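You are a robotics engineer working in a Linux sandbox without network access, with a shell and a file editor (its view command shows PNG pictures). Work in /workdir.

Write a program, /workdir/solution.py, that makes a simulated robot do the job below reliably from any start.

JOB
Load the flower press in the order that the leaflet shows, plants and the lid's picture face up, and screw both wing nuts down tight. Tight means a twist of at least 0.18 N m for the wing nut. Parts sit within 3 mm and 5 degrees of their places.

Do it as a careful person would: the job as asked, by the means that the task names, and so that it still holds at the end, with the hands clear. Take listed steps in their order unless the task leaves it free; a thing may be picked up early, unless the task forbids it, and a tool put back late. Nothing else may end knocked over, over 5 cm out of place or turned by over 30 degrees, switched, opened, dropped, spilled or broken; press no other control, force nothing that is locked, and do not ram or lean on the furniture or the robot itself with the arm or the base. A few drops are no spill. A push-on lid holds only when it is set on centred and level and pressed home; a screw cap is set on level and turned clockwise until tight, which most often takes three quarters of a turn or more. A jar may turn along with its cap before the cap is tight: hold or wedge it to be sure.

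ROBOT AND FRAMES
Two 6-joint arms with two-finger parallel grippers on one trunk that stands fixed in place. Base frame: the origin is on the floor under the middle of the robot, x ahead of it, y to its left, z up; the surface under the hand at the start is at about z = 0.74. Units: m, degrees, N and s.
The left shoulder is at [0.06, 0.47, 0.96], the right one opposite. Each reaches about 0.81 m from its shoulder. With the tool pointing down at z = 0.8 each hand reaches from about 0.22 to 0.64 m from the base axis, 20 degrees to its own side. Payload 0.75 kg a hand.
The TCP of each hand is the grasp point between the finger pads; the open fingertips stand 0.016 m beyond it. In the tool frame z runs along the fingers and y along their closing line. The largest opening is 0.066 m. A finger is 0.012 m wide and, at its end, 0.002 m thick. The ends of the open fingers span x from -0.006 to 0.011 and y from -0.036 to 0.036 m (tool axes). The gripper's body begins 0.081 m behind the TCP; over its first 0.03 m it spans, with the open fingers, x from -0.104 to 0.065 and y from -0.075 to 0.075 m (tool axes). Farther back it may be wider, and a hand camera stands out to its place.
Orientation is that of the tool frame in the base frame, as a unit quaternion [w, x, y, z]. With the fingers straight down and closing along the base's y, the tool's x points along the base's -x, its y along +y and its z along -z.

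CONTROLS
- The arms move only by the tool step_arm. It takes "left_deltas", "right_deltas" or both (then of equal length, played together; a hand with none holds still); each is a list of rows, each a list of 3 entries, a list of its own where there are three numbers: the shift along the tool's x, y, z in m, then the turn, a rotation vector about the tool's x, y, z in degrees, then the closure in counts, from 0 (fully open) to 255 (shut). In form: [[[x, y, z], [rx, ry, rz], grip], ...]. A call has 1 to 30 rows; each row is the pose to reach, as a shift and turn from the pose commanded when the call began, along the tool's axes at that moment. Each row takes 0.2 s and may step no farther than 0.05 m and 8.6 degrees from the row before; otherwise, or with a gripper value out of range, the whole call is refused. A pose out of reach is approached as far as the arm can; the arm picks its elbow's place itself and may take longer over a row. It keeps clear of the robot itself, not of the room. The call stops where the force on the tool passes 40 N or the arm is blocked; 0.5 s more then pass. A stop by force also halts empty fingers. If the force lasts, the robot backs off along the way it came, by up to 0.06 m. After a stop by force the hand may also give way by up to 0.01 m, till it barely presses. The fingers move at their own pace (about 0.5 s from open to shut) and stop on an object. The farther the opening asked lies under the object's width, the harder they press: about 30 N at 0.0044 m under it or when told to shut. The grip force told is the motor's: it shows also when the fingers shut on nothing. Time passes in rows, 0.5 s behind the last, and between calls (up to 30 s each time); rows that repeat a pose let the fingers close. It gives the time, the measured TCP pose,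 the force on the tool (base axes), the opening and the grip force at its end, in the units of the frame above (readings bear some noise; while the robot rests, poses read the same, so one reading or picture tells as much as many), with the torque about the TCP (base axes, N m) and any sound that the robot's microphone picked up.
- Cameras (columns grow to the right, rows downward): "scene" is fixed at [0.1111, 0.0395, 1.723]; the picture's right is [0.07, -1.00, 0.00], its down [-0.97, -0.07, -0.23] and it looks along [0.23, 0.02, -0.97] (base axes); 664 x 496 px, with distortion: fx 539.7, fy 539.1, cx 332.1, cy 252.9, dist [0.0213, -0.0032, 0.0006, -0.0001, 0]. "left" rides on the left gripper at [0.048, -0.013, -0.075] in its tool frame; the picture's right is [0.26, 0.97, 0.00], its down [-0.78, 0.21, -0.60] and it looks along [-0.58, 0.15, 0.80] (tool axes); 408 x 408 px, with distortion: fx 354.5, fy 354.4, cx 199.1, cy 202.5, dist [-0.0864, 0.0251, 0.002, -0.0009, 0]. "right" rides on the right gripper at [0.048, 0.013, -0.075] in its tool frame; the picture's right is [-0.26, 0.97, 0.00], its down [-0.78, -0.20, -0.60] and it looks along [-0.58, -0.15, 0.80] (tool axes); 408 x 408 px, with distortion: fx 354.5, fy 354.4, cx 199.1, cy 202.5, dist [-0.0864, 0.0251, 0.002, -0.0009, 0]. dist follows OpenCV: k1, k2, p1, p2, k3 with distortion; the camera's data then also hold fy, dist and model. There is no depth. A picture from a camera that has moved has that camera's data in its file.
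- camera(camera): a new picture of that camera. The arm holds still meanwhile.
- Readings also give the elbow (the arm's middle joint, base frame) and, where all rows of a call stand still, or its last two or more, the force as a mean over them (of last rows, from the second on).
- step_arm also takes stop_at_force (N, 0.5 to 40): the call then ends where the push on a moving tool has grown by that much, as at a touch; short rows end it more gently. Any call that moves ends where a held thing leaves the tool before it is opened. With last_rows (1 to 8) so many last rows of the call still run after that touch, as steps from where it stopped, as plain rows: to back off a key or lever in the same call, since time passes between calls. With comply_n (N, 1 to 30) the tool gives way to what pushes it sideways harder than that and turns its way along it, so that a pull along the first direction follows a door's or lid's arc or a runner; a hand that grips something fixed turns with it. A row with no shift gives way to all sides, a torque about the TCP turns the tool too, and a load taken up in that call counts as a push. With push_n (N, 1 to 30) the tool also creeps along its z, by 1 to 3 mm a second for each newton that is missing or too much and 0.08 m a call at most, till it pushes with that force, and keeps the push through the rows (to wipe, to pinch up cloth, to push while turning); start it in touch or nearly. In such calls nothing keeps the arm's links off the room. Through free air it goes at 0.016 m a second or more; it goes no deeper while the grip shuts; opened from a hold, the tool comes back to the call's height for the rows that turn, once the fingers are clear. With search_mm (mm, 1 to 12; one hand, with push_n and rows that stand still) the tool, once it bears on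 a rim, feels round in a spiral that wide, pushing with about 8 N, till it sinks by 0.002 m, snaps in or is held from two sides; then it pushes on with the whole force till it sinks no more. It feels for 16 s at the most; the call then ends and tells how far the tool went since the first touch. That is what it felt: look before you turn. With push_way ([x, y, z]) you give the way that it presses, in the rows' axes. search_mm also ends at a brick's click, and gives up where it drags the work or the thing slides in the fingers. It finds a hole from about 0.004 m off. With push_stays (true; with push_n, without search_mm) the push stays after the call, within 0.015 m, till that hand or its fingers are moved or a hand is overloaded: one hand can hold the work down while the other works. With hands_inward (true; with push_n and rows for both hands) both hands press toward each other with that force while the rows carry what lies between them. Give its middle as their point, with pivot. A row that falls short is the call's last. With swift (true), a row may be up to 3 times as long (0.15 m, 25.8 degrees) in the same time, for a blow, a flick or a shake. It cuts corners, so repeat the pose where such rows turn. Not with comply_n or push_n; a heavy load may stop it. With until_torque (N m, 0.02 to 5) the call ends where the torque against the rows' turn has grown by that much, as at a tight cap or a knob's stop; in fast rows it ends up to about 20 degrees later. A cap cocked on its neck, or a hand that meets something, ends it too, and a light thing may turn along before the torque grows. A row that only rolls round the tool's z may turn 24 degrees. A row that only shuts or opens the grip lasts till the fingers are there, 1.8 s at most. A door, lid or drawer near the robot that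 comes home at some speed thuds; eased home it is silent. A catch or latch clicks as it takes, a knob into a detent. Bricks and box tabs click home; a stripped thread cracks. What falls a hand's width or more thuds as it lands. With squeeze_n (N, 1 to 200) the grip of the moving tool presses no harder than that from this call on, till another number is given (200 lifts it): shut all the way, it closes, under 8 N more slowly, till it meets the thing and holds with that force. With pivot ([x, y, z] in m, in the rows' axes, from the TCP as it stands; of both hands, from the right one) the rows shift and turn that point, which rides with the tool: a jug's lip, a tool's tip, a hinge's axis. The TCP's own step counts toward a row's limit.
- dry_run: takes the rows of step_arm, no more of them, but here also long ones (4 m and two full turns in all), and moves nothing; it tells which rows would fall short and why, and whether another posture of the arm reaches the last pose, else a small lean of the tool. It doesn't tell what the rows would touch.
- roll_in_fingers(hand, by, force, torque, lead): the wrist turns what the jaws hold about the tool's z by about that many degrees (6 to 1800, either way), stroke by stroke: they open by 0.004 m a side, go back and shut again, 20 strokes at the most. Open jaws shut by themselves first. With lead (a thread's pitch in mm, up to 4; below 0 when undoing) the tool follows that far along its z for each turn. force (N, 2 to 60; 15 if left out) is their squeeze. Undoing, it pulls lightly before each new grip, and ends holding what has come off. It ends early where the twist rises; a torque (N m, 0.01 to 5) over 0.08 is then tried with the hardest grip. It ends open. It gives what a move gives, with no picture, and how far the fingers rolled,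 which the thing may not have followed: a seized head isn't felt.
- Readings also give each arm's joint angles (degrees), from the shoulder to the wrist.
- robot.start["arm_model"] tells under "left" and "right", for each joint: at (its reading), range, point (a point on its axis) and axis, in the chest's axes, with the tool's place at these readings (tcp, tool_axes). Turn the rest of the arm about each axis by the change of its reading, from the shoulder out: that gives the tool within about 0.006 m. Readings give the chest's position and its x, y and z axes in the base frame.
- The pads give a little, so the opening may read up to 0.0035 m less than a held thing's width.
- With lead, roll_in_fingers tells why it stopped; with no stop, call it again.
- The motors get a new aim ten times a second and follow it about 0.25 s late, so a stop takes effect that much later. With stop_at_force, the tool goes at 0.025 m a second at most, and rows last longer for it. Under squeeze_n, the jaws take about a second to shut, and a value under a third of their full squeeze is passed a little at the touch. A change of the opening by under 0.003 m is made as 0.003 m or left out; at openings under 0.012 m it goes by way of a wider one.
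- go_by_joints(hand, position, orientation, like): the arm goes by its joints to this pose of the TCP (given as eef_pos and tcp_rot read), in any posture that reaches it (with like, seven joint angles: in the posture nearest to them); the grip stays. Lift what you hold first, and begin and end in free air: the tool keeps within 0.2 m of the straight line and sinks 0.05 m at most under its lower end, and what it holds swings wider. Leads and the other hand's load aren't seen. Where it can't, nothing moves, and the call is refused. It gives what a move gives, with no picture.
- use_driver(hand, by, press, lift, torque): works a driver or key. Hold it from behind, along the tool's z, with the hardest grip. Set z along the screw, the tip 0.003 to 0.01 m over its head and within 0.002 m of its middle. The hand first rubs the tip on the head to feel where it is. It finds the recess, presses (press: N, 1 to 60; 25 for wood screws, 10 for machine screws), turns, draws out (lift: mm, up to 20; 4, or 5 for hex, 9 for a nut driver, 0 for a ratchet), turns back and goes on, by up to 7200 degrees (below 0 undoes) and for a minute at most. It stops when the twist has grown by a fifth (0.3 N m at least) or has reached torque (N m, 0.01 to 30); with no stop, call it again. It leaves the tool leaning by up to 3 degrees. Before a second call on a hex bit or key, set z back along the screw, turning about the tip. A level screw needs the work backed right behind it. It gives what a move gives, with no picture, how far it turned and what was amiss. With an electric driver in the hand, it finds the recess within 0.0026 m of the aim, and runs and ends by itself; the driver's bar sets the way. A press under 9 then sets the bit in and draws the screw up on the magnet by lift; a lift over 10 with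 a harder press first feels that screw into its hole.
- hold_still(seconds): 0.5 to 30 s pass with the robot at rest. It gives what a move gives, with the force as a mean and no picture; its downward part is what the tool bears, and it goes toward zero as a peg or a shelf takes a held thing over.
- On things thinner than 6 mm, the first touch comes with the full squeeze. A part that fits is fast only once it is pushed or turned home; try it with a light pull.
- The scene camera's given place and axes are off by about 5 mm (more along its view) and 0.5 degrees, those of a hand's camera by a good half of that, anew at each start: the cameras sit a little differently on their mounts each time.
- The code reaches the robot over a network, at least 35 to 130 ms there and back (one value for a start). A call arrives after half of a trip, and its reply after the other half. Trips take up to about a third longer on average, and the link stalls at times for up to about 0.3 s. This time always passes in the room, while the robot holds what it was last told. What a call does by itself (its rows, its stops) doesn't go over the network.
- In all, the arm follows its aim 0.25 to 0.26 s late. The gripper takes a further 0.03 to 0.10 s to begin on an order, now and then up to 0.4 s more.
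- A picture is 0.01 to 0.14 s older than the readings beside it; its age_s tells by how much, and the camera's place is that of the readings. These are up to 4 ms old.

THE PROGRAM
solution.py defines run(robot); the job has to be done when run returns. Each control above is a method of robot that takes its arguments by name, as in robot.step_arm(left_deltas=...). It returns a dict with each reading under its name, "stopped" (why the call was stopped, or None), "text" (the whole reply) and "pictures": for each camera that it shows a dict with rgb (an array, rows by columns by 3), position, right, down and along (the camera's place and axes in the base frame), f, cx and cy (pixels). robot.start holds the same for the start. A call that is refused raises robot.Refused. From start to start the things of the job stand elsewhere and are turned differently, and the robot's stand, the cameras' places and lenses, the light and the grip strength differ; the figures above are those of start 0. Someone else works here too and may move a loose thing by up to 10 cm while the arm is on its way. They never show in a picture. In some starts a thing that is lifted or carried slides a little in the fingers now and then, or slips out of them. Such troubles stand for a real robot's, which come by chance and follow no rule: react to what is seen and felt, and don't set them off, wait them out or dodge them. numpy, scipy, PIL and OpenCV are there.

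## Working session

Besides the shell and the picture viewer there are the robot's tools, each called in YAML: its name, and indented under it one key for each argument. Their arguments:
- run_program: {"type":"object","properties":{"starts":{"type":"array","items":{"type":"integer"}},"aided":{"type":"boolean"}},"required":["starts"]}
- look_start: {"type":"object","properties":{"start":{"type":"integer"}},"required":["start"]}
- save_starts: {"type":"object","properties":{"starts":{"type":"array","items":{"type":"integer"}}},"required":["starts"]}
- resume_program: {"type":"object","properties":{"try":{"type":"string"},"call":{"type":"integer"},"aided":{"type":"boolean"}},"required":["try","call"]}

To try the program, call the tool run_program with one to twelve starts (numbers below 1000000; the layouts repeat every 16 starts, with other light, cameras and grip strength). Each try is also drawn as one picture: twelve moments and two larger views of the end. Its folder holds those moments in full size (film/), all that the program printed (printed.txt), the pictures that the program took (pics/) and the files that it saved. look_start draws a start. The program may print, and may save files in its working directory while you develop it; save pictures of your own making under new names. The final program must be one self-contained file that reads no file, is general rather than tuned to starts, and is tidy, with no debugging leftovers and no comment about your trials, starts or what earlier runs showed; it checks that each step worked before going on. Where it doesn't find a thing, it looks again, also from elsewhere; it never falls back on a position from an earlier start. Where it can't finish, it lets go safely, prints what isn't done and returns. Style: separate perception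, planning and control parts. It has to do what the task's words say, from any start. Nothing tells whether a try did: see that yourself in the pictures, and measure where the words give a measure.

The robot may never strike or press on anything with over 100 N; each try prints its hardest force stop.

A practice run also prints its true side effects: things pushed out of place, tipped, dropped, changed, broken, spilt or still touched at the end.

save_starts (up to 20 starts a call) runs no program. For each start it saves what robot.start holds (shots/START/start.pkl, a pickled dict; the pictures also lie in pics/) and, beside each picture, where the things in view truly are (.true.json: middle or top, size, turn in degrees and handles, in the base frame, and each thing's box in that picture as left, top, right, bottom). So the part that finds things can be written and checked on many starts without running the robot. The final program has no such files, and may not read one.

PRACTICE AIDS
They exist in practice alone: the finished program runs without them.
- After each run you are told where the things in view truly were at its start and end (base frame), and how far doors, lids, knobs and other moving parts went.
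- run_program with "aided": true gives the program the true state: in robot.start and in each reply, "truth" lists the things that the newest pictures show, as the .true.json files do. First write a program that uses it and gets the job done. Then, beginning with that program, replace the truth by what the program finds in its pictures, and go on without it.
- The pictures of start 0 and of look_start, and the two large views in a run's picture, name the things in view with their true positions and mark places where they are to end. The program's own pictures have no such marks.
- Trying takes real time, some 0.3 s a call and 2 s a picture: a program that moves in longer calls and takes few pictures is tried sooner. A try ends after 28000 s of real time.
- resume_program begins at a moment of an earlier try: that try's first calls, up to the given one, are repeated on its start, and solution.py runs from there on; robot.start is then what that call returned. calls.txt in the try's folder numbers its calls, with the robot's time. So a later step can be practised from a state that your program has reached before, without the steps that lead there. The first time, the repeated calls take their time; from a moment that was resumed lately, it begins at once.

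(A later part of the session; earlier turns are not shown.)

run_program:
  starts: [6,1,2,4,5,8]
  aided: true

```text
start 6: the program ran to its end; ended at 2105 s after 1031 calls; force stops 0; side effects: none; picture: runs/033_start6/film.png
truly, at the start (base frame, m): flower press base middle [0.505, 0.205, 0.769], turned -90.0 degrees; corrugated card middle [0.33, 0.32, 0.757], turned -89.0 degrees; pansy blotter middle [0.33, 0.09, 0.756], turned -91.0 degrees; corrugated card middle [0.418, 0.32, 0.757], turned -91.0 degrees; fern blotter middle [0.418, 0.09, 0.756], turned -89.0 degrees; corrugated card middle [0.59, 0.32, 0.757], turned -89.0 degrees; flower press lid middle [0.59, 0.09, 0.761], turned -91.0 degrees; wing nut middle [0.514, 0.338, 0.753], turned -130.0 degrees; wing nut middle [0.446, -0.043, 0.747], turned 105.0 degrees; flower press board middle [0.455, 0.205, 0.747], turned -90.0 degrees; flower press leaflet middle [0.74, 0.205, 0.873], turned -90.0 degrees
truly, at the end (base frame, m): flower press base middle [0.507, 0.208, 0.769], turned -90.0 degrees; corrugated card middle [0.506, 0.209, 0.766], turned -90.0 degrees; pansy blotter middle [0.506, 0.208, 0.763], turned -90.0 degrees; corrugated card middle [0.506, 0.208, 0.76], turned -90.0 degrees; fern blotter middle [0.506, 0.208, 0.769], turned -90.0 degrees; corrugated card middle [0.506, 0.208, 0.772], turned -90.0 degrees; flower press lid middle [0.506, 0.208, 0.78], turned -90.0 degrees; wing nut middle [0.507, 0.284, 0.796], turned 86.0 degrees; wing nut middle [0.506, 0.132, 0.796], turned -111.0 degrees; flower press board middle [0.457, 0.208, 0.747], turned -90.0 degrees
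The press is loaded and both wing nuts are tight.
calls 1031 robot s 2105 real s 2446

start 1: the program ran to its end; ended at 1384 s after 564 calls; force stops 0; side effects: none; picture: runs/033_start1/film.png
truly, at the start (base frame, m): flower press base middle [0.505, 0.155, 0.769], turned -90.0 degrees; corrugated card middle [0.33, 0.27, 0.757], turned -89.0 degrees; pansy blotter middle [0.33, 0.04, 0.756], turned -91.0 degrees; corrugated card middle [0.418, 0.27, 0.757], turned -91.0 degrees; fern blotter middle [0.418, 0.04, 0.756], turned -89.0 degrees; corrugated card middle [0.59, 0.27, 0.757], turned -89.0 degrees; flower press lid middle [0.59, 0.04, 0.761], turned -91.0 degrees; wing nut middle [0.429, 0.397, 0.747], turned -40.0 degrees; wing nut middle [0.495, 0.001, 0.753], turned -77.0 degrees; flower press board middle [0.455, 0.155, 0.747], turned -90.0 degrees; flower press leaflet middle [0.74, 0.155, 0.873], turned -90.0 degrees
truly, at the end (base frame, m): flower press base middle [0.504, 0.155, 0.769], turned -90.0 degrees; corrugated card middle [0.504, 0.155, 0.766], turned -90.0 degrees; pansy blotter middle [0.504, 0.155, 0.763], turned -90.0 degrees; corrugated card middle [0.505, 0.155, 0.76], turned -90.0 degrees; fern blotter middle [0.504, 0.155, 0.769], turned -89.0 degrees; corrugated card middle [0.504, 0.155, 0.772], turned -89.0 degrees; flower press lid middle [0.59, 0.04, 0.761], turned -91.0 degrees; wing nut middle [0.429, 0.397, 0.747], turned -40.0 degrees; wing nut middle [0.495, 0.001, 0.753], turned -77.0 degrees
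Trying again, as the lid is out of reach
Trying again, as the lid is out of reach
Trying again, as the lid is out of reach
Trying again, as the lid is out of reach
Trying again, as the lid is out of reach
Trying again, as the lid is out of reach
Trying again, as the lid is out of reach
Trying again, as the lid is out of reach
Trying again, as the lid is out of reach
Trying again, as the lid is out of reach
Trying again, as the lid is out of reach
Trying again, as the lid is out of reach
Not done: put on the lid; tighten the left wing nut; tighten the right wing nut; put the press back in its place.
calls 564 robot s 1384 real s 1188

start 2: the program ran to its end; ended at 1660 s after 696 calls; force stops 0; side effects: none; picture: runs/033_start2/film.png
truly, at the start (base frame, m): flower press base middle [0.505, 0.055, 0.769], turned -90.0 degrees; corrugated card middle [0.33, 0.17, 0.757], turned -89.0 degrees; pansy blotter middle [0.33, -0.06, 0.756], turned -91.0 degrees; corrugated card middle [0.418, 0.17, 0.757], turned -91.0 degrees; fern blotter middle [0.418, -0.06, 0.756], turned -89.0 degrees; corrugated card middle [0.59, 0.17, 0.757], turned -89.0 degrees; flower press lid middle [0.59, -0.06, 0.761], turned -91.0 degrees; wing nut middle [0.421, 0.308, 0.747], turned 55.0 degrees; wing nut middle [0.478, -0.185, 0.747], turned -142.0 degrees; flower press board middle [0.455, 0.055, 0.747], turned -90.0 degrees
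truly, at the end (base frame, m): flower press base middle [0.558, -0.046, 0.776], turned -120.0 degrees; corrugated card middle [0.558, -0.044, 0.773], turned -120.0 degrees; pansy blotter middle [0.559, -0.046, 0.77], turned -120.0 degrees; corrugated card middle [0.559, -0.045, 0.767], turned -120.0 degrees; fern blotter middle [0.558, -0.045, 0.776], turned -120.0 degrees; corrugated card middle [0.557, -0.044, 0.779], turned -120.0 degrees; flower press lid middle [0.603, -0.066, 0.783], turned -90.0 degrees; wing nut middle [0.421, 0.308, 0.747], turned 55.0 degrees; wing nut middle [0.478, -0.185, 0.747], turned -142.0 degrees
Trying again, as the lid is not where it was
Trying again, as the lid is not where it was
Trying again, as the lid is not to be seen
Trying again, as the lid is not to be seen
Trying again, as the lid is not to be seen
Trying again, as the lid is not to be seen
Trying again, as the lid is not to be seen
Trying again, as the lid is not to be seen
Trying again, as the lid is not to be seen
Trying again, as the lid is not to be seen
Trying again, as the lid is not to be seen
Trying again, as the lid is not to be seen
Not done: put on the lid; tighten the left wing nut; tighten the right wing nut; put the press back in its place.
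calls 696 robot s 1660 real s 1485

start 4: the program ran to its end; ended at 2209 s after 998 calls; force stops 0; side effects: none; picture: runs/033_start4/film.png
truly, at the start (base frame, m): flower press base middle [0.555, 0.055, 0.769], turned -90.0 degrees; corrugated card middle [0.38, 0.17, 0.757], turned -89.0 degrees; pansy blotter middle [0.38, -0.06, 0.756], turned -91.0 degrees; corrugated card middle [0.468, 0.17, 0.757], turned -91.0 degrees; fern blotter middle [0.468, -0.06, 0.756], turned -89.0 degrees; corrugated card middle [0.64, 0.17, 0.757], turned -88.0 degrees; flower press lid middle [0.429, -0.068, 0.763], turned 93.0 degrees; wing nut middle [0.563, 0.256, 0.753], turned 86.0 degrees; wing nut middle [0.537, -0.142, 0.753], turned 125.0 degrees; flower press board middle [0.505, 0.055, 0.747], turned -90.0 degrees
truly, at the end (base frame, m): flower press base middle [0.525, 0.064, 0.769], turned -92.0 degrees; corrugated card middle [0.38, 0.17, 0.757], turned -89.0 degrees; pansy blotter middle [0.38, -0.06, 0.756], turned -91.0 degrees; corrugated card middle [0.526, 0.063, 0.76], turned -92.0 degrees; fern blotter middle [0.463, -0.059, 0.756], turned -85.0 degrees; corrugated card middle [0.64, 0.17, 0.757], turned -88.0 degrees; flower press lid middle [0.429, -0.068, 0.763], turned 93.0 degrees; wing nut middle [0.563, 0.256, 0.753], turned 86.0 degrees; wing nut middle [0.537, -0.142, 0.753], turned 125.0 degrees
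Trying again, as the card does not go onto the bolts
Trying again, as the left arm cannot reach
Trying again, as the card does not go onto the bolts
Trying again, as the card does not go onto the bolts
Trying again, as the card does not go onto the bolts
Trying again, as the pansy is out of reach
Trying again, as the pansy is out of reach
Trying again, as the pansy is out of reach
Trying again, as the pansy is out of reach
Trying again, as the pansy is out of reach
Trying again, as the pansy is out of reach
Trying again, as the pansy is out of reach
Not done: put on the pansy; put on the card; put on the fern; put on the card; put on the lid; tighten the left wing nut; tighten the right wing nut; put the press back in its place.
calls 998 robot s 2209 real s 2159

start 5: the program ran to its end; ended at 1846 s after 818 calls; force stops 0; side effects: none; picture: runs/033_start5/film.png
truly, at the start (base frame, m): flower press base middle [0.455, 0.155, 0.769], turned -90.0 degrees; corrugated card middle [0.28, 0.27, 0.757], turned -89.0 degrees; pansy blotter middle [0.28, 0.04, 0.756], turned -91.0 degrees; corrugated card middle [0.368, 0.27, 0.757], turned -92.0 degrees; fern blotter middle [0.368, 0.039, 0.766], turned -89.0 degrees; corrugated card middle [0.54, 0.27, 0.757], turned -89.0 degrees; flower press lid middle [0.369, -0.03, 0.761], turned 93.0 degrees; wing nut middle [0.457, 0.373, 0.753], turned 48.0 degrees; wing nut middle [0.459, -0.091, 0.747], turned 128.0 degrees; flower press board middle [0.405, 0.155, 0.747], turned -90.0 degrees; flower press leaflet middle [0.69, 0.155, 0.873], turned -90.0 degrees
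truly, at the end (base frame, m): flower press base middle [0.455, 0.153, 0.769], turned -90.0 degrees; corrugated card middle [0.455, 0.152, 0.772], turned -90.0 degrees; pansy blotter middle [0.454, 0.154, 0.763], turned -90.0 degrees; corrugated card middle [0.454, 0.154, 0.766], turned -90.0 degrees; flower press lid middle [0.455, 0.154, 0.78], turned 90.0 degrees; wing nut middle [0.455, 0.229, 0.796], turned 79.0 degrees; wing nut middle [0.455, 0.077, 0.796], turned 60.0 degrees; flower press board middle [0.405, 0.155, 0.747], turned -90.0 degrees
The press is loaded and both wing nuts are tight.
calls 818 robot s 1846 real s 2219

start 8: the program ran to its end; ended at 1211 s after 396 calls; force stops 0; side effects: none; picture: runs/033_start8/film.png
truly, at the start (base frame, m): flower press base middle [0.501, 0.112, 0.769], turned -90.0 degrees; corrugated card middle [0.327, 0.229, 0.757], turned -89.0 degrees; pansy blotter middle [0.325, -0.002, 0.765], turned -91.0 degrees; corrugated card middle [0.415, 0.228, 0.757], turned -92.0 degrees; fern blotter middle [0.414, -0.003, 0.765], turned -89.0 degrees; corrugated card middle [0.587, 0.227, 0.757], turned -89.0 degrees; flower press lid middle [0.372, -0.108, 0.756], turned 29.0 degrees; wing nut middle [0.473, 0.252, 0.753], turned 78.0 degrees; wing nut middle [0.509, -0.127, 0.747], turned -146.0 degrees; flower press board middle [0.451, 0.113, 0.747], turned -90.0 degrees
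truly, at the end (base frame, m): flower press base middle [0.5, 0.112, 0.769], turned -90.0 degrees; corrugated card middle [0.327, 0.229, 0.757], turned -89.0 degrees; pansy blotter middle [0.325, -0.002, 0.765], turned -91.0 degrees; corrugated card middle [0.501, 0.111, 0.76], turned -90.0 degrees; fern blotter middle [0.414, -0.003, 0.765], turned -89.0 degrees; corrugated card middle [0.587, 0.227, 0.757], turned -89.0 degrees; flower press lid middle [0.372, -0.108, 0.756], turned 29.0 degrees; wing nut middle [0.473, 0.252, 0.753], turned 78.0 degrees; wing nut middle [0.509, -0.127, 0.747], turned -146.0 degrees
Trying again, as the pansy is out of reach
Trying again, as the pansy is out of reach
Trying again, as the pansy is out of reach
Trying again, as the pansy is out of reach
Trying again, as the pansy is out of reach
Trying again, as the pansy is out of reach
Trying again, as the pansy is out of reach
Trying again, as the pansy is out of reach
Trying again, as the pansy is out of reach
Trying again, as the pansy is out of reach
Trying again, as the pansy is out of reach
Trying again, as the pansy is out of reach
Not done: put on the pansy; put on the card; put on the fern; put on the card; put on the lid; tighten the left wing nut; tighten the right wing nut.
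calls 396 robot s 1211 real s 1086
```

```bash
cd /workdir; L(){ grep -v " pic " runs/033_start$1/log.txt | cut -c1-${2:-175}; }; echo "== 1"; L 1 | awk '$1>=200' | head -60; echo "== 2"; L 2 | grep -n "LOAD.*lid" | head -2; L 2 | awk '/LOAD.*lid/{f=1} f' | head -60
```

```text
== 1
 201  418        vs base[0 1 0] y0 t0/0 fern[0 1 1] y0 t0/0
 206  426        vs fern[0 0 0] y0 t0/1
 206  426      miss [-0.2 -0.1  2.2 -0.2  0.3  3.2]
 206  426    miss [-0.2 -0.1  2.2 -0.2  0.3  3.2]
 209  428      vs fern[-1  1  0] y0 t1/1 base[0 1 0] y0 t0/0
 209  428    miss [ 0.2 -0.3 -3.9  0.2  0.6 -2.5]
 214  435      vs fern[0 0 0] y-0 t0/0 base[0 1 0] y0 t0/0
 214  435    SEAT fern@[497 149 770] t0
 214  435    -> True
 214  435  LOAD grip(left w56 lean8 x0 c1.2)->[497 149 774] t0 lean8 card@[583 264 759] t0
 214  435    TAKE card@[583 264 759] t0 grip(left w56 lean8 x0 c1.2)->[497 149 774] t0 lean8
 221  453        vs card[0 0 0] y0 t0/0
 223  455        vs card[0 0 0] y0 t0/0
 233  466        vs card[0 0 1] y-0 t1/1
 233  466    HOLD_OVER_BOLTS card@[585 265 800] t1 grip(left w56 lean8 x0 c1.2)->[497 149 774] t0 lean8 [ 0.  0. 38.] 
 239  484        vs base[0 1 0] y0 t0/0 card[0 1 0] y0 t0/0
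 246  496        vs card[0 1 0] y0 t0/0
 246  496      miss [ 0.1 -0.3  3.2  0.1  0.1  3.3]
 246  496    miss [ 0.1 -0.3  3.2  0.1  0.1  3.3]
 249  498      vs card[0 0 0] y-0 t0/0 base[1 1 0] y0 t0/0
 249  498    miss [ 0.3 -0.9 -3.5  0.3 -0.3 -3.3]
 254  504      vs card[0 0 0] y-0 t0/0 base[0 0 0] y0 t0/0
 254  504    SEAT card@[497 149 774] t0
 254  504    -> True
 254  504  PUT_ASIDE lid@[583  34 767] t0
 254  504  PRINT Trying again, as the lid is out of reach
 254  504  RECOVER
 260  516  SURVEY
 284  588    FIND_PRESS 
 284  588    -> True
 284  588  => base@[497 149 758] t0 lid@[583  34 767] t0 nut@[429 399 748] t95 nut@[498  -2 755] t99
 284  588    vs lid[0 0 0] y-0 t0/0 nut[1 0 1] y-2 t95/96 nut[0 1 1] y1 t99/96
 284  588  PUT_ASIDE lid@[583  34 767] t0
 284  588  PRINT Trying again, as the lid is out of reach
 284  588  RECOVER
 290  608  SURVEY
 311  662    FIND_PRESS 
 311  662    -> True
 311  662  => base@[497 149 758] t0 lid@[583  34 767] t0 nut@[429 399 747] t92 nut@[498  -1 754] t93
 311  662    vs lid[0 0 0] y-0 t0/0 nut[1 0 0] y-2 t92/96 nut[0 1 0] y2 t93/96
 311  662  PUT_ASIDE lid@[583  34 767] t0
 311  662  PRINT Trying again, as the lid is out of reach
 311  662  RECOVER
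 317  684  SURVEY
 338  737    FIND_PRESS 
 338  737    -> True
 338  737  => base@[510 149 758] t0 lid@[583  34 767] t0 nut@[429 399 748] t91 nut@[498  -2 754] t96
 338  737    vs lid[0 0 0] y-0 t0/0 nut[0 0 0] y-2 t91/96 nut[0 1 0] y0 t96/96
 338  737  PUT_ASIDE lid@[583  34 767] t0
 338  737  PRINT Trying again, as the lid is out of reach
 338  737  RECOVER
 344  756  SURVEY
 365  814    FIND_PRESS 
 365  814    -> True
 365  814  => base@[505 149 758] t0 lid@[583  34 767] t0 nut@[430 397 749] t94 nut@[498  -2 754] t95
 365  814    vs lid[0 0 0] y0 t0/0 nut[1 0 1] y-6 t94/96 nut[0 1 0] y2 t95/96
 365  814  PUT_ASIDE lid@[583  34 767] t0
 365  814  PRINT Trying again, as the lid is out of reach
 365  814  RECOVER
 371  834  SURVEY
== 2
106: 276  520  LOAD grip(right w56 lean40 x30 c5.2)->[508  56 786] t0 lean40 lid@[599 -63 767] t0
129: 350  686  LOAD grip(right w56 lean40 x45 c6.2)->[508  56 786] t0 lean40 lid@[600 -63 767] t0
 276  520  LOAD grip(right w56 lean40 x30 c5.2)->[508  56 786] t0 lean40 lid@[599 -63 767] t0
 276  520    TAKE lid@[599 -63 767] t0 grip(right w56 lean40 x30 c5.2)->[508  56 786] t0 lean40
 283  542        vs lid[1 1 0] y0 t0/0
 285  544        vs lid[1 1 0] y0 t0/0
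 292  551        vs lid[2 1 0] y1 t1/0
 292  551    HOLD_OVER_BOLTS lid@[599 -63 808] t1 grip(right w56 lean40 x30 c5.2)->[508  56 786] t0 lean40 [-0.  0. 46.] 
 296  562        vs base[0 1 0] y-0 t0/0 lid[1 1 0] y0 t1/1
 302  570        vs lid[0 1 0] y0 t0/0
 302  570      miss [ 0.2 -0.5  5.1  0.2  0.   4.2]
 316  601        vs lid[ 1  1 -1] y-0 t1/0
 316  601      miss [0.1 0.4 4.6 0.1 0.1 3.1]
 316  601    miss [0.1 0.4 4.6 0.1 0.1 3.1]
 319  603    _SEARCH lid@[510  56 806] t5 [509.4  56.4 803.8] 
 319  603    -> False
 319  603      vs lid[2 1 2] y1 t5/1 base[0 1 0] y-0 t0/0
 319  603    !! the lid is not where it was
 319  603  PRINT Trying again, as the lid is not where it was
 319  603  RECOVER
 328  621  SURVEY
 350  686    FIND_PRESS 
 350  686    -> True
 350  686  => base@[508  56 758] t0 lid@[600 -63 767] t0 nut@[418 309 749] t96 nut@[ 494 -196  747] t88
 350  686    vs lid[1 1 0] y0 t0/0 nut[-3 -1  1] y5 t96/96 nut[1 0 0] y2 t88/96
 350  686  LOAD grip(right w56 lean40 x45 c6.2)->[508  56 786] t0 lean40 lid@[600 -63 767] t0
 350  686    TAKE lid@[600 -63 767] t0 grip(right w56 lean40 x45 c6.2)->[508  56 786] t0 lean40
 355  709        vs lid[1 1 0] y0 t0/0
 357  712        vs lid[1 1 0] y-0 t0/0
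 367  721        vs lid[ 1  1 -1] y0 t0/1
 367  721    HOLD_OVER_BOLTS lid@[600 -64 804] t0 grip(right w56 lean40 x45 c6.2)->[508  56 786] t0 lean40 [ 0.  0. 46.] 
 372  735        vs base[0 1 0] y-0 t0/0 lid[0 1 0] y1 t1/1
 384  760        vs lid[0 0 0] y-0 t0/0
 384  760      miss [ 0.2  0.1  3.2  0.2 -0.   3.5]
 384  760    miss [ 0.2  0.1  3.2  0.2 -0.   3.5]
 387  763      vs lid[0 0 0] y1 t0/0 base[0 1 0] y0 t0/0
 387  763    miss [-1.1  3.3  0.4 -1.1  1.7 -0.2]
 388  765    HOLD_OVER_BOLTS lid@[508  56 803] t0 grip(right w56 lean40 x45 c6.2)->[508  56 786] t0 lean40 [ 0.  -0.9 46. ] 
 390  765        vs base[0 1 0] y0 t0/0 lid[0 0 0] y1 t1/0
 404  790      _SEARCH lid@[505  55 807] t0 [505.4  55.1 807.4] 
 404  790      -> False
 404  790        vs lid[ 0  1 10] y0 t0/7
 404  790      !! the lid is not where it was
 404  790    !! the lid is not where it was
 404  790  PRINT Trying again, as the lid is not where it was
 404  790  RECOVER
 413  809  SURVEY
 437  885    FIND_PRESS 
 437  885    -> False
 437  885  => base@[506  55 758] t0 nut@[418 309 747] t89 nut@[ 495 -195  747] t88
 437  885    vs nut[-2 -1  0] y4 t89/96 nut[2 1 1] y4 t88/96
 437  885  PRINT Trying again, as the lid is not to be seen
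 437  885  RECOVER
 443  908  SURVEY
 464  968    FIND_PRESS 
 464  968    -> False
 464  968  => base@[506  55 758] t0 nut@[418 309 748] t98 nut@[ 493 -195  748] t87
 464  968    vs nut[-3 -1  0] y4 t98/96 nut[1 1 1] y-0 t87/96
 464  968  PRINT Trying again, as the lid is not to be seen
 464  968  RECOVER
 470  994  SURVEY
 491 1054    FIND_PRESS 
```

```bash
cd /workdir; L(){ grep -v " pic " runs/033_start$1/log.txt | cut -c1-${2:-175}; }; echo "== 4"; L 4 | head -75; echo "== 8"; L 8 260 | head -40
```

```text
== 4
   0    0  SURVEY
  23   62    FIND_PRESS 
  23   62    -> True
  23   62  => base@[551  51 758] t0 card@[375 165 759] t0 card@[635 166 759] t0 card@[463 165 759] t0 pansy@[377 -65 757] t0 fern@[464 -65 757] t0 lid@[426 -73 767] t0 nut@[54
  23   62    vs card[-5 -5  0] y0 t0/0 card[-5 -4  0] y-0 t0/0 card[-5 -5  0] y-0 t0/0 pansy[-3 -5  0] y0 t0/1 fern[-4 -5  0] y0 t0/0 lid[-3 -5 -2] y0 t0/0 nut[-5 -4  0] y1 t9
  23   62  LOAD grip(left w56 lean32 x-15 c3.5)->[551  51 762] t0 lean32 card@[463 165 759] t0
  23   62    TAKE card@[463 165 759] t0 grip(left w56 lean32 x-15 c3.5)->[551  51 762] t0 lean32
  28   93        vs card[-1  0  0] y-0 t0/0
  30   96        vs card[-1  0  0] y-0 t0/0
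  38  104        vs card[-1 -1  0] y1 t0/0
  38  104    HOLD_OVER_BOLTS card@[463 165 804] t0 grip(left w56 lean32 x-15 c3.5)->[551  51 762] t0 lean32 [ 0.  0. 38.] 
  43  118        vs base[0 0 0] y0 t0/0 card[0 0 0] y1 t1/1
  53  137        vs card[0 0 0] y0 t1/1
  53  137      miss [0.  0.5 1.9 0.  0.6 2. ]
  58  146        vs card[0 1 0] y0 t0/0
  58  146      miss [-0.1  0.2  3.6 -0.1  0.2  4.4]
  58  146    miss [-0.1  0.2  3.6 -0.1  0.2  4.4]
  61  148      vs card[0 1 0] y0 t0/0 base[0 0 0] y0 t0/0
  61  148    miss [1.  1.8 0.1 1.  1.5 0.2]
  62  150    HOLD_OVER_BOLTS card@[549  51 795] t0 grip(left w56 lean32 x-15 c3.5)->[551  51 762] t0 lean32 [ 0.  -0.9 38. ] 
  64  150        vs base[0 0 0] y0 t0/0 card[0 1 0] y0 t1/1
  69  157        vs card[0 1 0] y0 t1/1
  69  157      miss [ 0.1 -0.3  2.5  0.1 -0.2  3.8]
  69  157    miss [ 0.1 -1.2  2.5  0.1 -1.1  3.8]
  72  160      vs card[0 0 0] y0 t1/1 base[1 0 0] y0 t0/0
  72  160    miss [ 0.4 -1.1 -0.6  0.4 -0.9  1. ]
  73  162    HOLD_OVER_BOLTS card@[546  51 796] t0 grip(left w56 lean32 x-15 c3.5)->[551  51 762] t0 lean32 [ 0.   0.9 38. ] 
  75  162        vs base[1 0 0] y1 t0/0 card[0 1 0] y0 t1/0
  92  194        vs card[0 0 0] y1 t0/0
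  92  194      miss [-0.4 -0.2  0.7 -0.4 -0.2  1.5]
  92  194    miss [-0.4  0.7  0.7 -0.4  0.7  1.5]
  95  196      vs card[0 1 0] y1 t0/0 base[1 0 0] y0 t0/0
  95  196    miss [0.4 2.  0.4 0.4 2.8 1.7]
  96  198    HOLD_OVER_BOLTS card@[547  52 796] t0 grip(left w56 lean32 x-15 c3.5)->[551  51 762] t0 lean32 [-0.8  0.  38. ] 
  98  198        vs base[0 0 0] y0 t0/0 card[0 0 0] y0 t0/1
 113  227        vs card[0 0 0] y0 t0/0
 113  227      miss [ 0.5 -0.3  2.2  0.5 -0.6  3.2]
 120  241        vs card[0 1 0] y0 t0/0
 120  241      miss [0.3 0.5 3.5 0.3 0.2 4.6]
 120  241    miss [-0.5  0.5  3.5 -0.5  0.2  4.6]
 123  244      vs card[0 0 0] y0 t1/0 base[0 0 0] y0 t0/0
 123  244    miss [0.1 1.4 0.1 0.1 1.  1.7]
 124  246    HOLD_OVER_BOLTS card@[545  52 796] t0 grip(left w56 lean32 x-15 c3.5)->[551  51 762] t0 lean32 [ 0.8  0.  38. ] 
 126  246        vs base[0 0 0] y0 t0/0 card[-1  1  0] y0 t0/1
 145  282        vs card[0 0 0] y1 t1/1
 145  282      miss [ 0.2 -0.7  2.4  0.2  0.1  4. ]
 158  307        vs card[0 1 0] y0 t0/0
 158  307      miss [-0.4  0.3  2.6 -0.4 -0.2  3.1]
 158  307    miss [ 0.4  0.3  2.6  0.4 -0.2  3.1]
 161  309      vs card[0 0 0] y0 t0/0 base[1 0 0] y0 t0/0
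 161  309    miss [ 0.9  0.4 -0.6  0.9  0.3 -0.3]
 162  311    !! the card does not go onto the bolts
 162  311  PRINT Trying again, as the card does not go onto the bolts
 162  311  RECOVER
 171  330  SURVEY
 194  394    FIND_PRESS 
 194  394    -> True
 194  394  => base@[545  52 758] t0 card@[375 165 759] t0 card@[635 167 759] t0 card@[464 164 759] t0 pansy@[376 -65 757] t0 fern@[464 -65 757] t0 lid@[425 -73 767] t0 nut@[54
 194  394    vs card[-1 -1  0] y0 t0/0 card[-1  1  0] y-0 t0/0 card[-1  0  0] y1 t0/0 pansy[ 1 -1  0] y0 t0/1 fern[1 0 0] y0 t0/0 lid[ 1  0 -2] y0 t0/0 nut[-1  0  0] y1 t96/96
 194  394  LOAD grip(left w56 lean32 x-15 c3.4)->[545  52 762] t0 lean32 card@[464 164 759] t0
 194  394    TAKE card@[464 164 759] t0 grip(left w56 lean32 x-15 c3.4)->[545  52 762] t0 lean32
 199  422        vs card[-1  0  0] y1 t0/0
 201  425        vs card[-1  0  0] y1 t0/0
 209  434        vs card[-1  0  0] y-0 t0/0
 209  434    HOLD_OVER_BOLTS card@[462 166 805] t0 grip(left w56 lean32 x-15 c3.4)->[545  52 762] t0 lean32 [ 0.  0. 38.] 
 215  453        vs base[0 1 0] y1 t0/0 card[0 1 0] y0 t0/0
 229  478        vs card[0 1 0] y-0 t1/1
 229  478      miss [-0.2 -0.2  0.9 -0.2  0.1  4.3]
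 229  478    miss [-0.2 -0.2  0.9 -0.2  0.1  4.3]
 232  481    _SEARCH base@[545  54 758] t0 [545.4  52.3 758. ] 
 232  481      FIND_PRESS 
 232  481      -> True
 232  481    -> True
 232  481      vs card[0 0 0] y-0 t0/0 base[ 64 -59   0] y1 t0/0
 232  481    miss [-58.6 -55.5   0.2 -58.7 -59.6   0.2]
== 8
   0    0  SURVEY
  24   67    FIND_PRESS 
  24   67    -> True
  24   67  => base@[507 118 758] t0 card@[592 233 759] t0 card@[420 232 759] t0 card@[332 232 759] t0 pansy@[332   1 766] t8 fern@[420  31 770] t8 lid@[ 379 -106  762] t9 nut@[468 258 756] t112 nut@[ 523 -130  746] t84
  24   67    vs card[5 6 0] y1 t0/0 card[5 4 0] y1 t0/0 card[5 3 0] y0 t0/0 pansy[7 3 0] y0 t8/8 fern[ 6 35  4] y0 t8/9 lid[7 3 0] y0 t9/9 nut[4 5 0] y1 t112/118 nut[8 5 0] y2 t84/96
  24   67  LOAD grip(left w56 lean8 x0 c1.2)->[507 118 762] t0 lean8 card@[420 232 759] t0
  24   67    TAKE card@[420 232 759] t0 grip(left w56 lean8 x0 c1.2)->[507 118 762] t0 lean8
  29  101        vs card[-1  0  0] y1 t0/0
  31  104        vs card[-1  0  0] y1 t0/0
  38  112        vs card[-1  0  0] y1 t0/0
  38  112    HOLD_OVER_BOLTS card@[421 233 805] t0 grip(left w56 lean8 x0 c1.2)->[507 118 762] t0 lean8 [ 0.  0. 38.] 
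  44  131        vs base[0 1 0] y0 t0/0 card[ 0  1 -1] y0 t0/0
  53  147        vs card[0 1 0] y0 t0/0
  53  147      miss [ 0.3 -0.5  3.7  0.2  0.1  4.2]
  53  147    miss [ 0.3 -0.5  3.7  0.2  0.1  4.2]
  56  150      vs card[-1  1  0] y0 t0/0 base[0 1 0] y0 t0/0
  56  150    miss [ 0.8 -0.7 -1.5  0.8  0.1 -1.2]
  57  152    HOLD_OVER_BOLTS card@[505 119 794] t1 grip(left w56 lean8 x0 c1.2)->[507 118 762] t0 lean8 [ 0.  -0.9 38. ] 
  59  152        vs base[1 1 0] y0 t0/0 card[0 1 0] y0 t1/1
  73  180        vs card[0 1 0] y0 t0/0
  73  180      miss [0.1 0.2 5.1 0.1 0.5 5. ]
  73  180    miss [ 0.1 -0.7  5.1  0.1 -0.4  5. ]
  76  183      vs card[0 1 0] y1 t0/0 base[0 1 0] y0 t0/0
  76  183    miss [ 0.5 -0.5 -2.7  0.5 -0.  -2.9]
  81  191      vs card[0 1 0] y1 t0/0 base[0 1 0] y0 t0/0
  81  191    SEAT card@[506 117 762] t0
  81  191    -> True
  81  191  PUT_ASIDE lid@[ 380 -106  759] t13
  81  191  PUT_ASIDE pansy@[332   2 766] t9
  81  191  PUT_ASIDE fern@[420  29 770] t9
  81  191  PUT_ASIDE pansy@[332   2 766] t9
  81  191  PUT_ASIDE lid@[ 380 -106  759] t13
  81  191  PRINT Trying again, as the pansy is out of reach
  81  191  RECOVER
  87  204  SURVEY
 112  278    FIND_PRESS 
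 112  278    -> True
 112  278  => base@[506 118 758] t0 pansy@[332   2 766] t8 card@[592 233 759] t0 card@[332 233 759] t0 fern@[420  31 770] t9 lid@[ 380 -105  762] t9 nut@[468 259 757] t112 nut@[ 523 -129  745] t83
 112  278    vs pansy[ 1 -1  0] y0 t8/8 card[-1  2  0] y1 t0/0 card[-1 -1  0] y0 t0/0 fern[ 0 29  4] y0 t9/9 lid[ 2 -1  0] y0 t9/9 nut[-2  1  0] y0 t112/118 nut[2 1 0] y-0 t83/96
 112  278  PUT_ASIDE lid@[ 380 -105  762] t9
```

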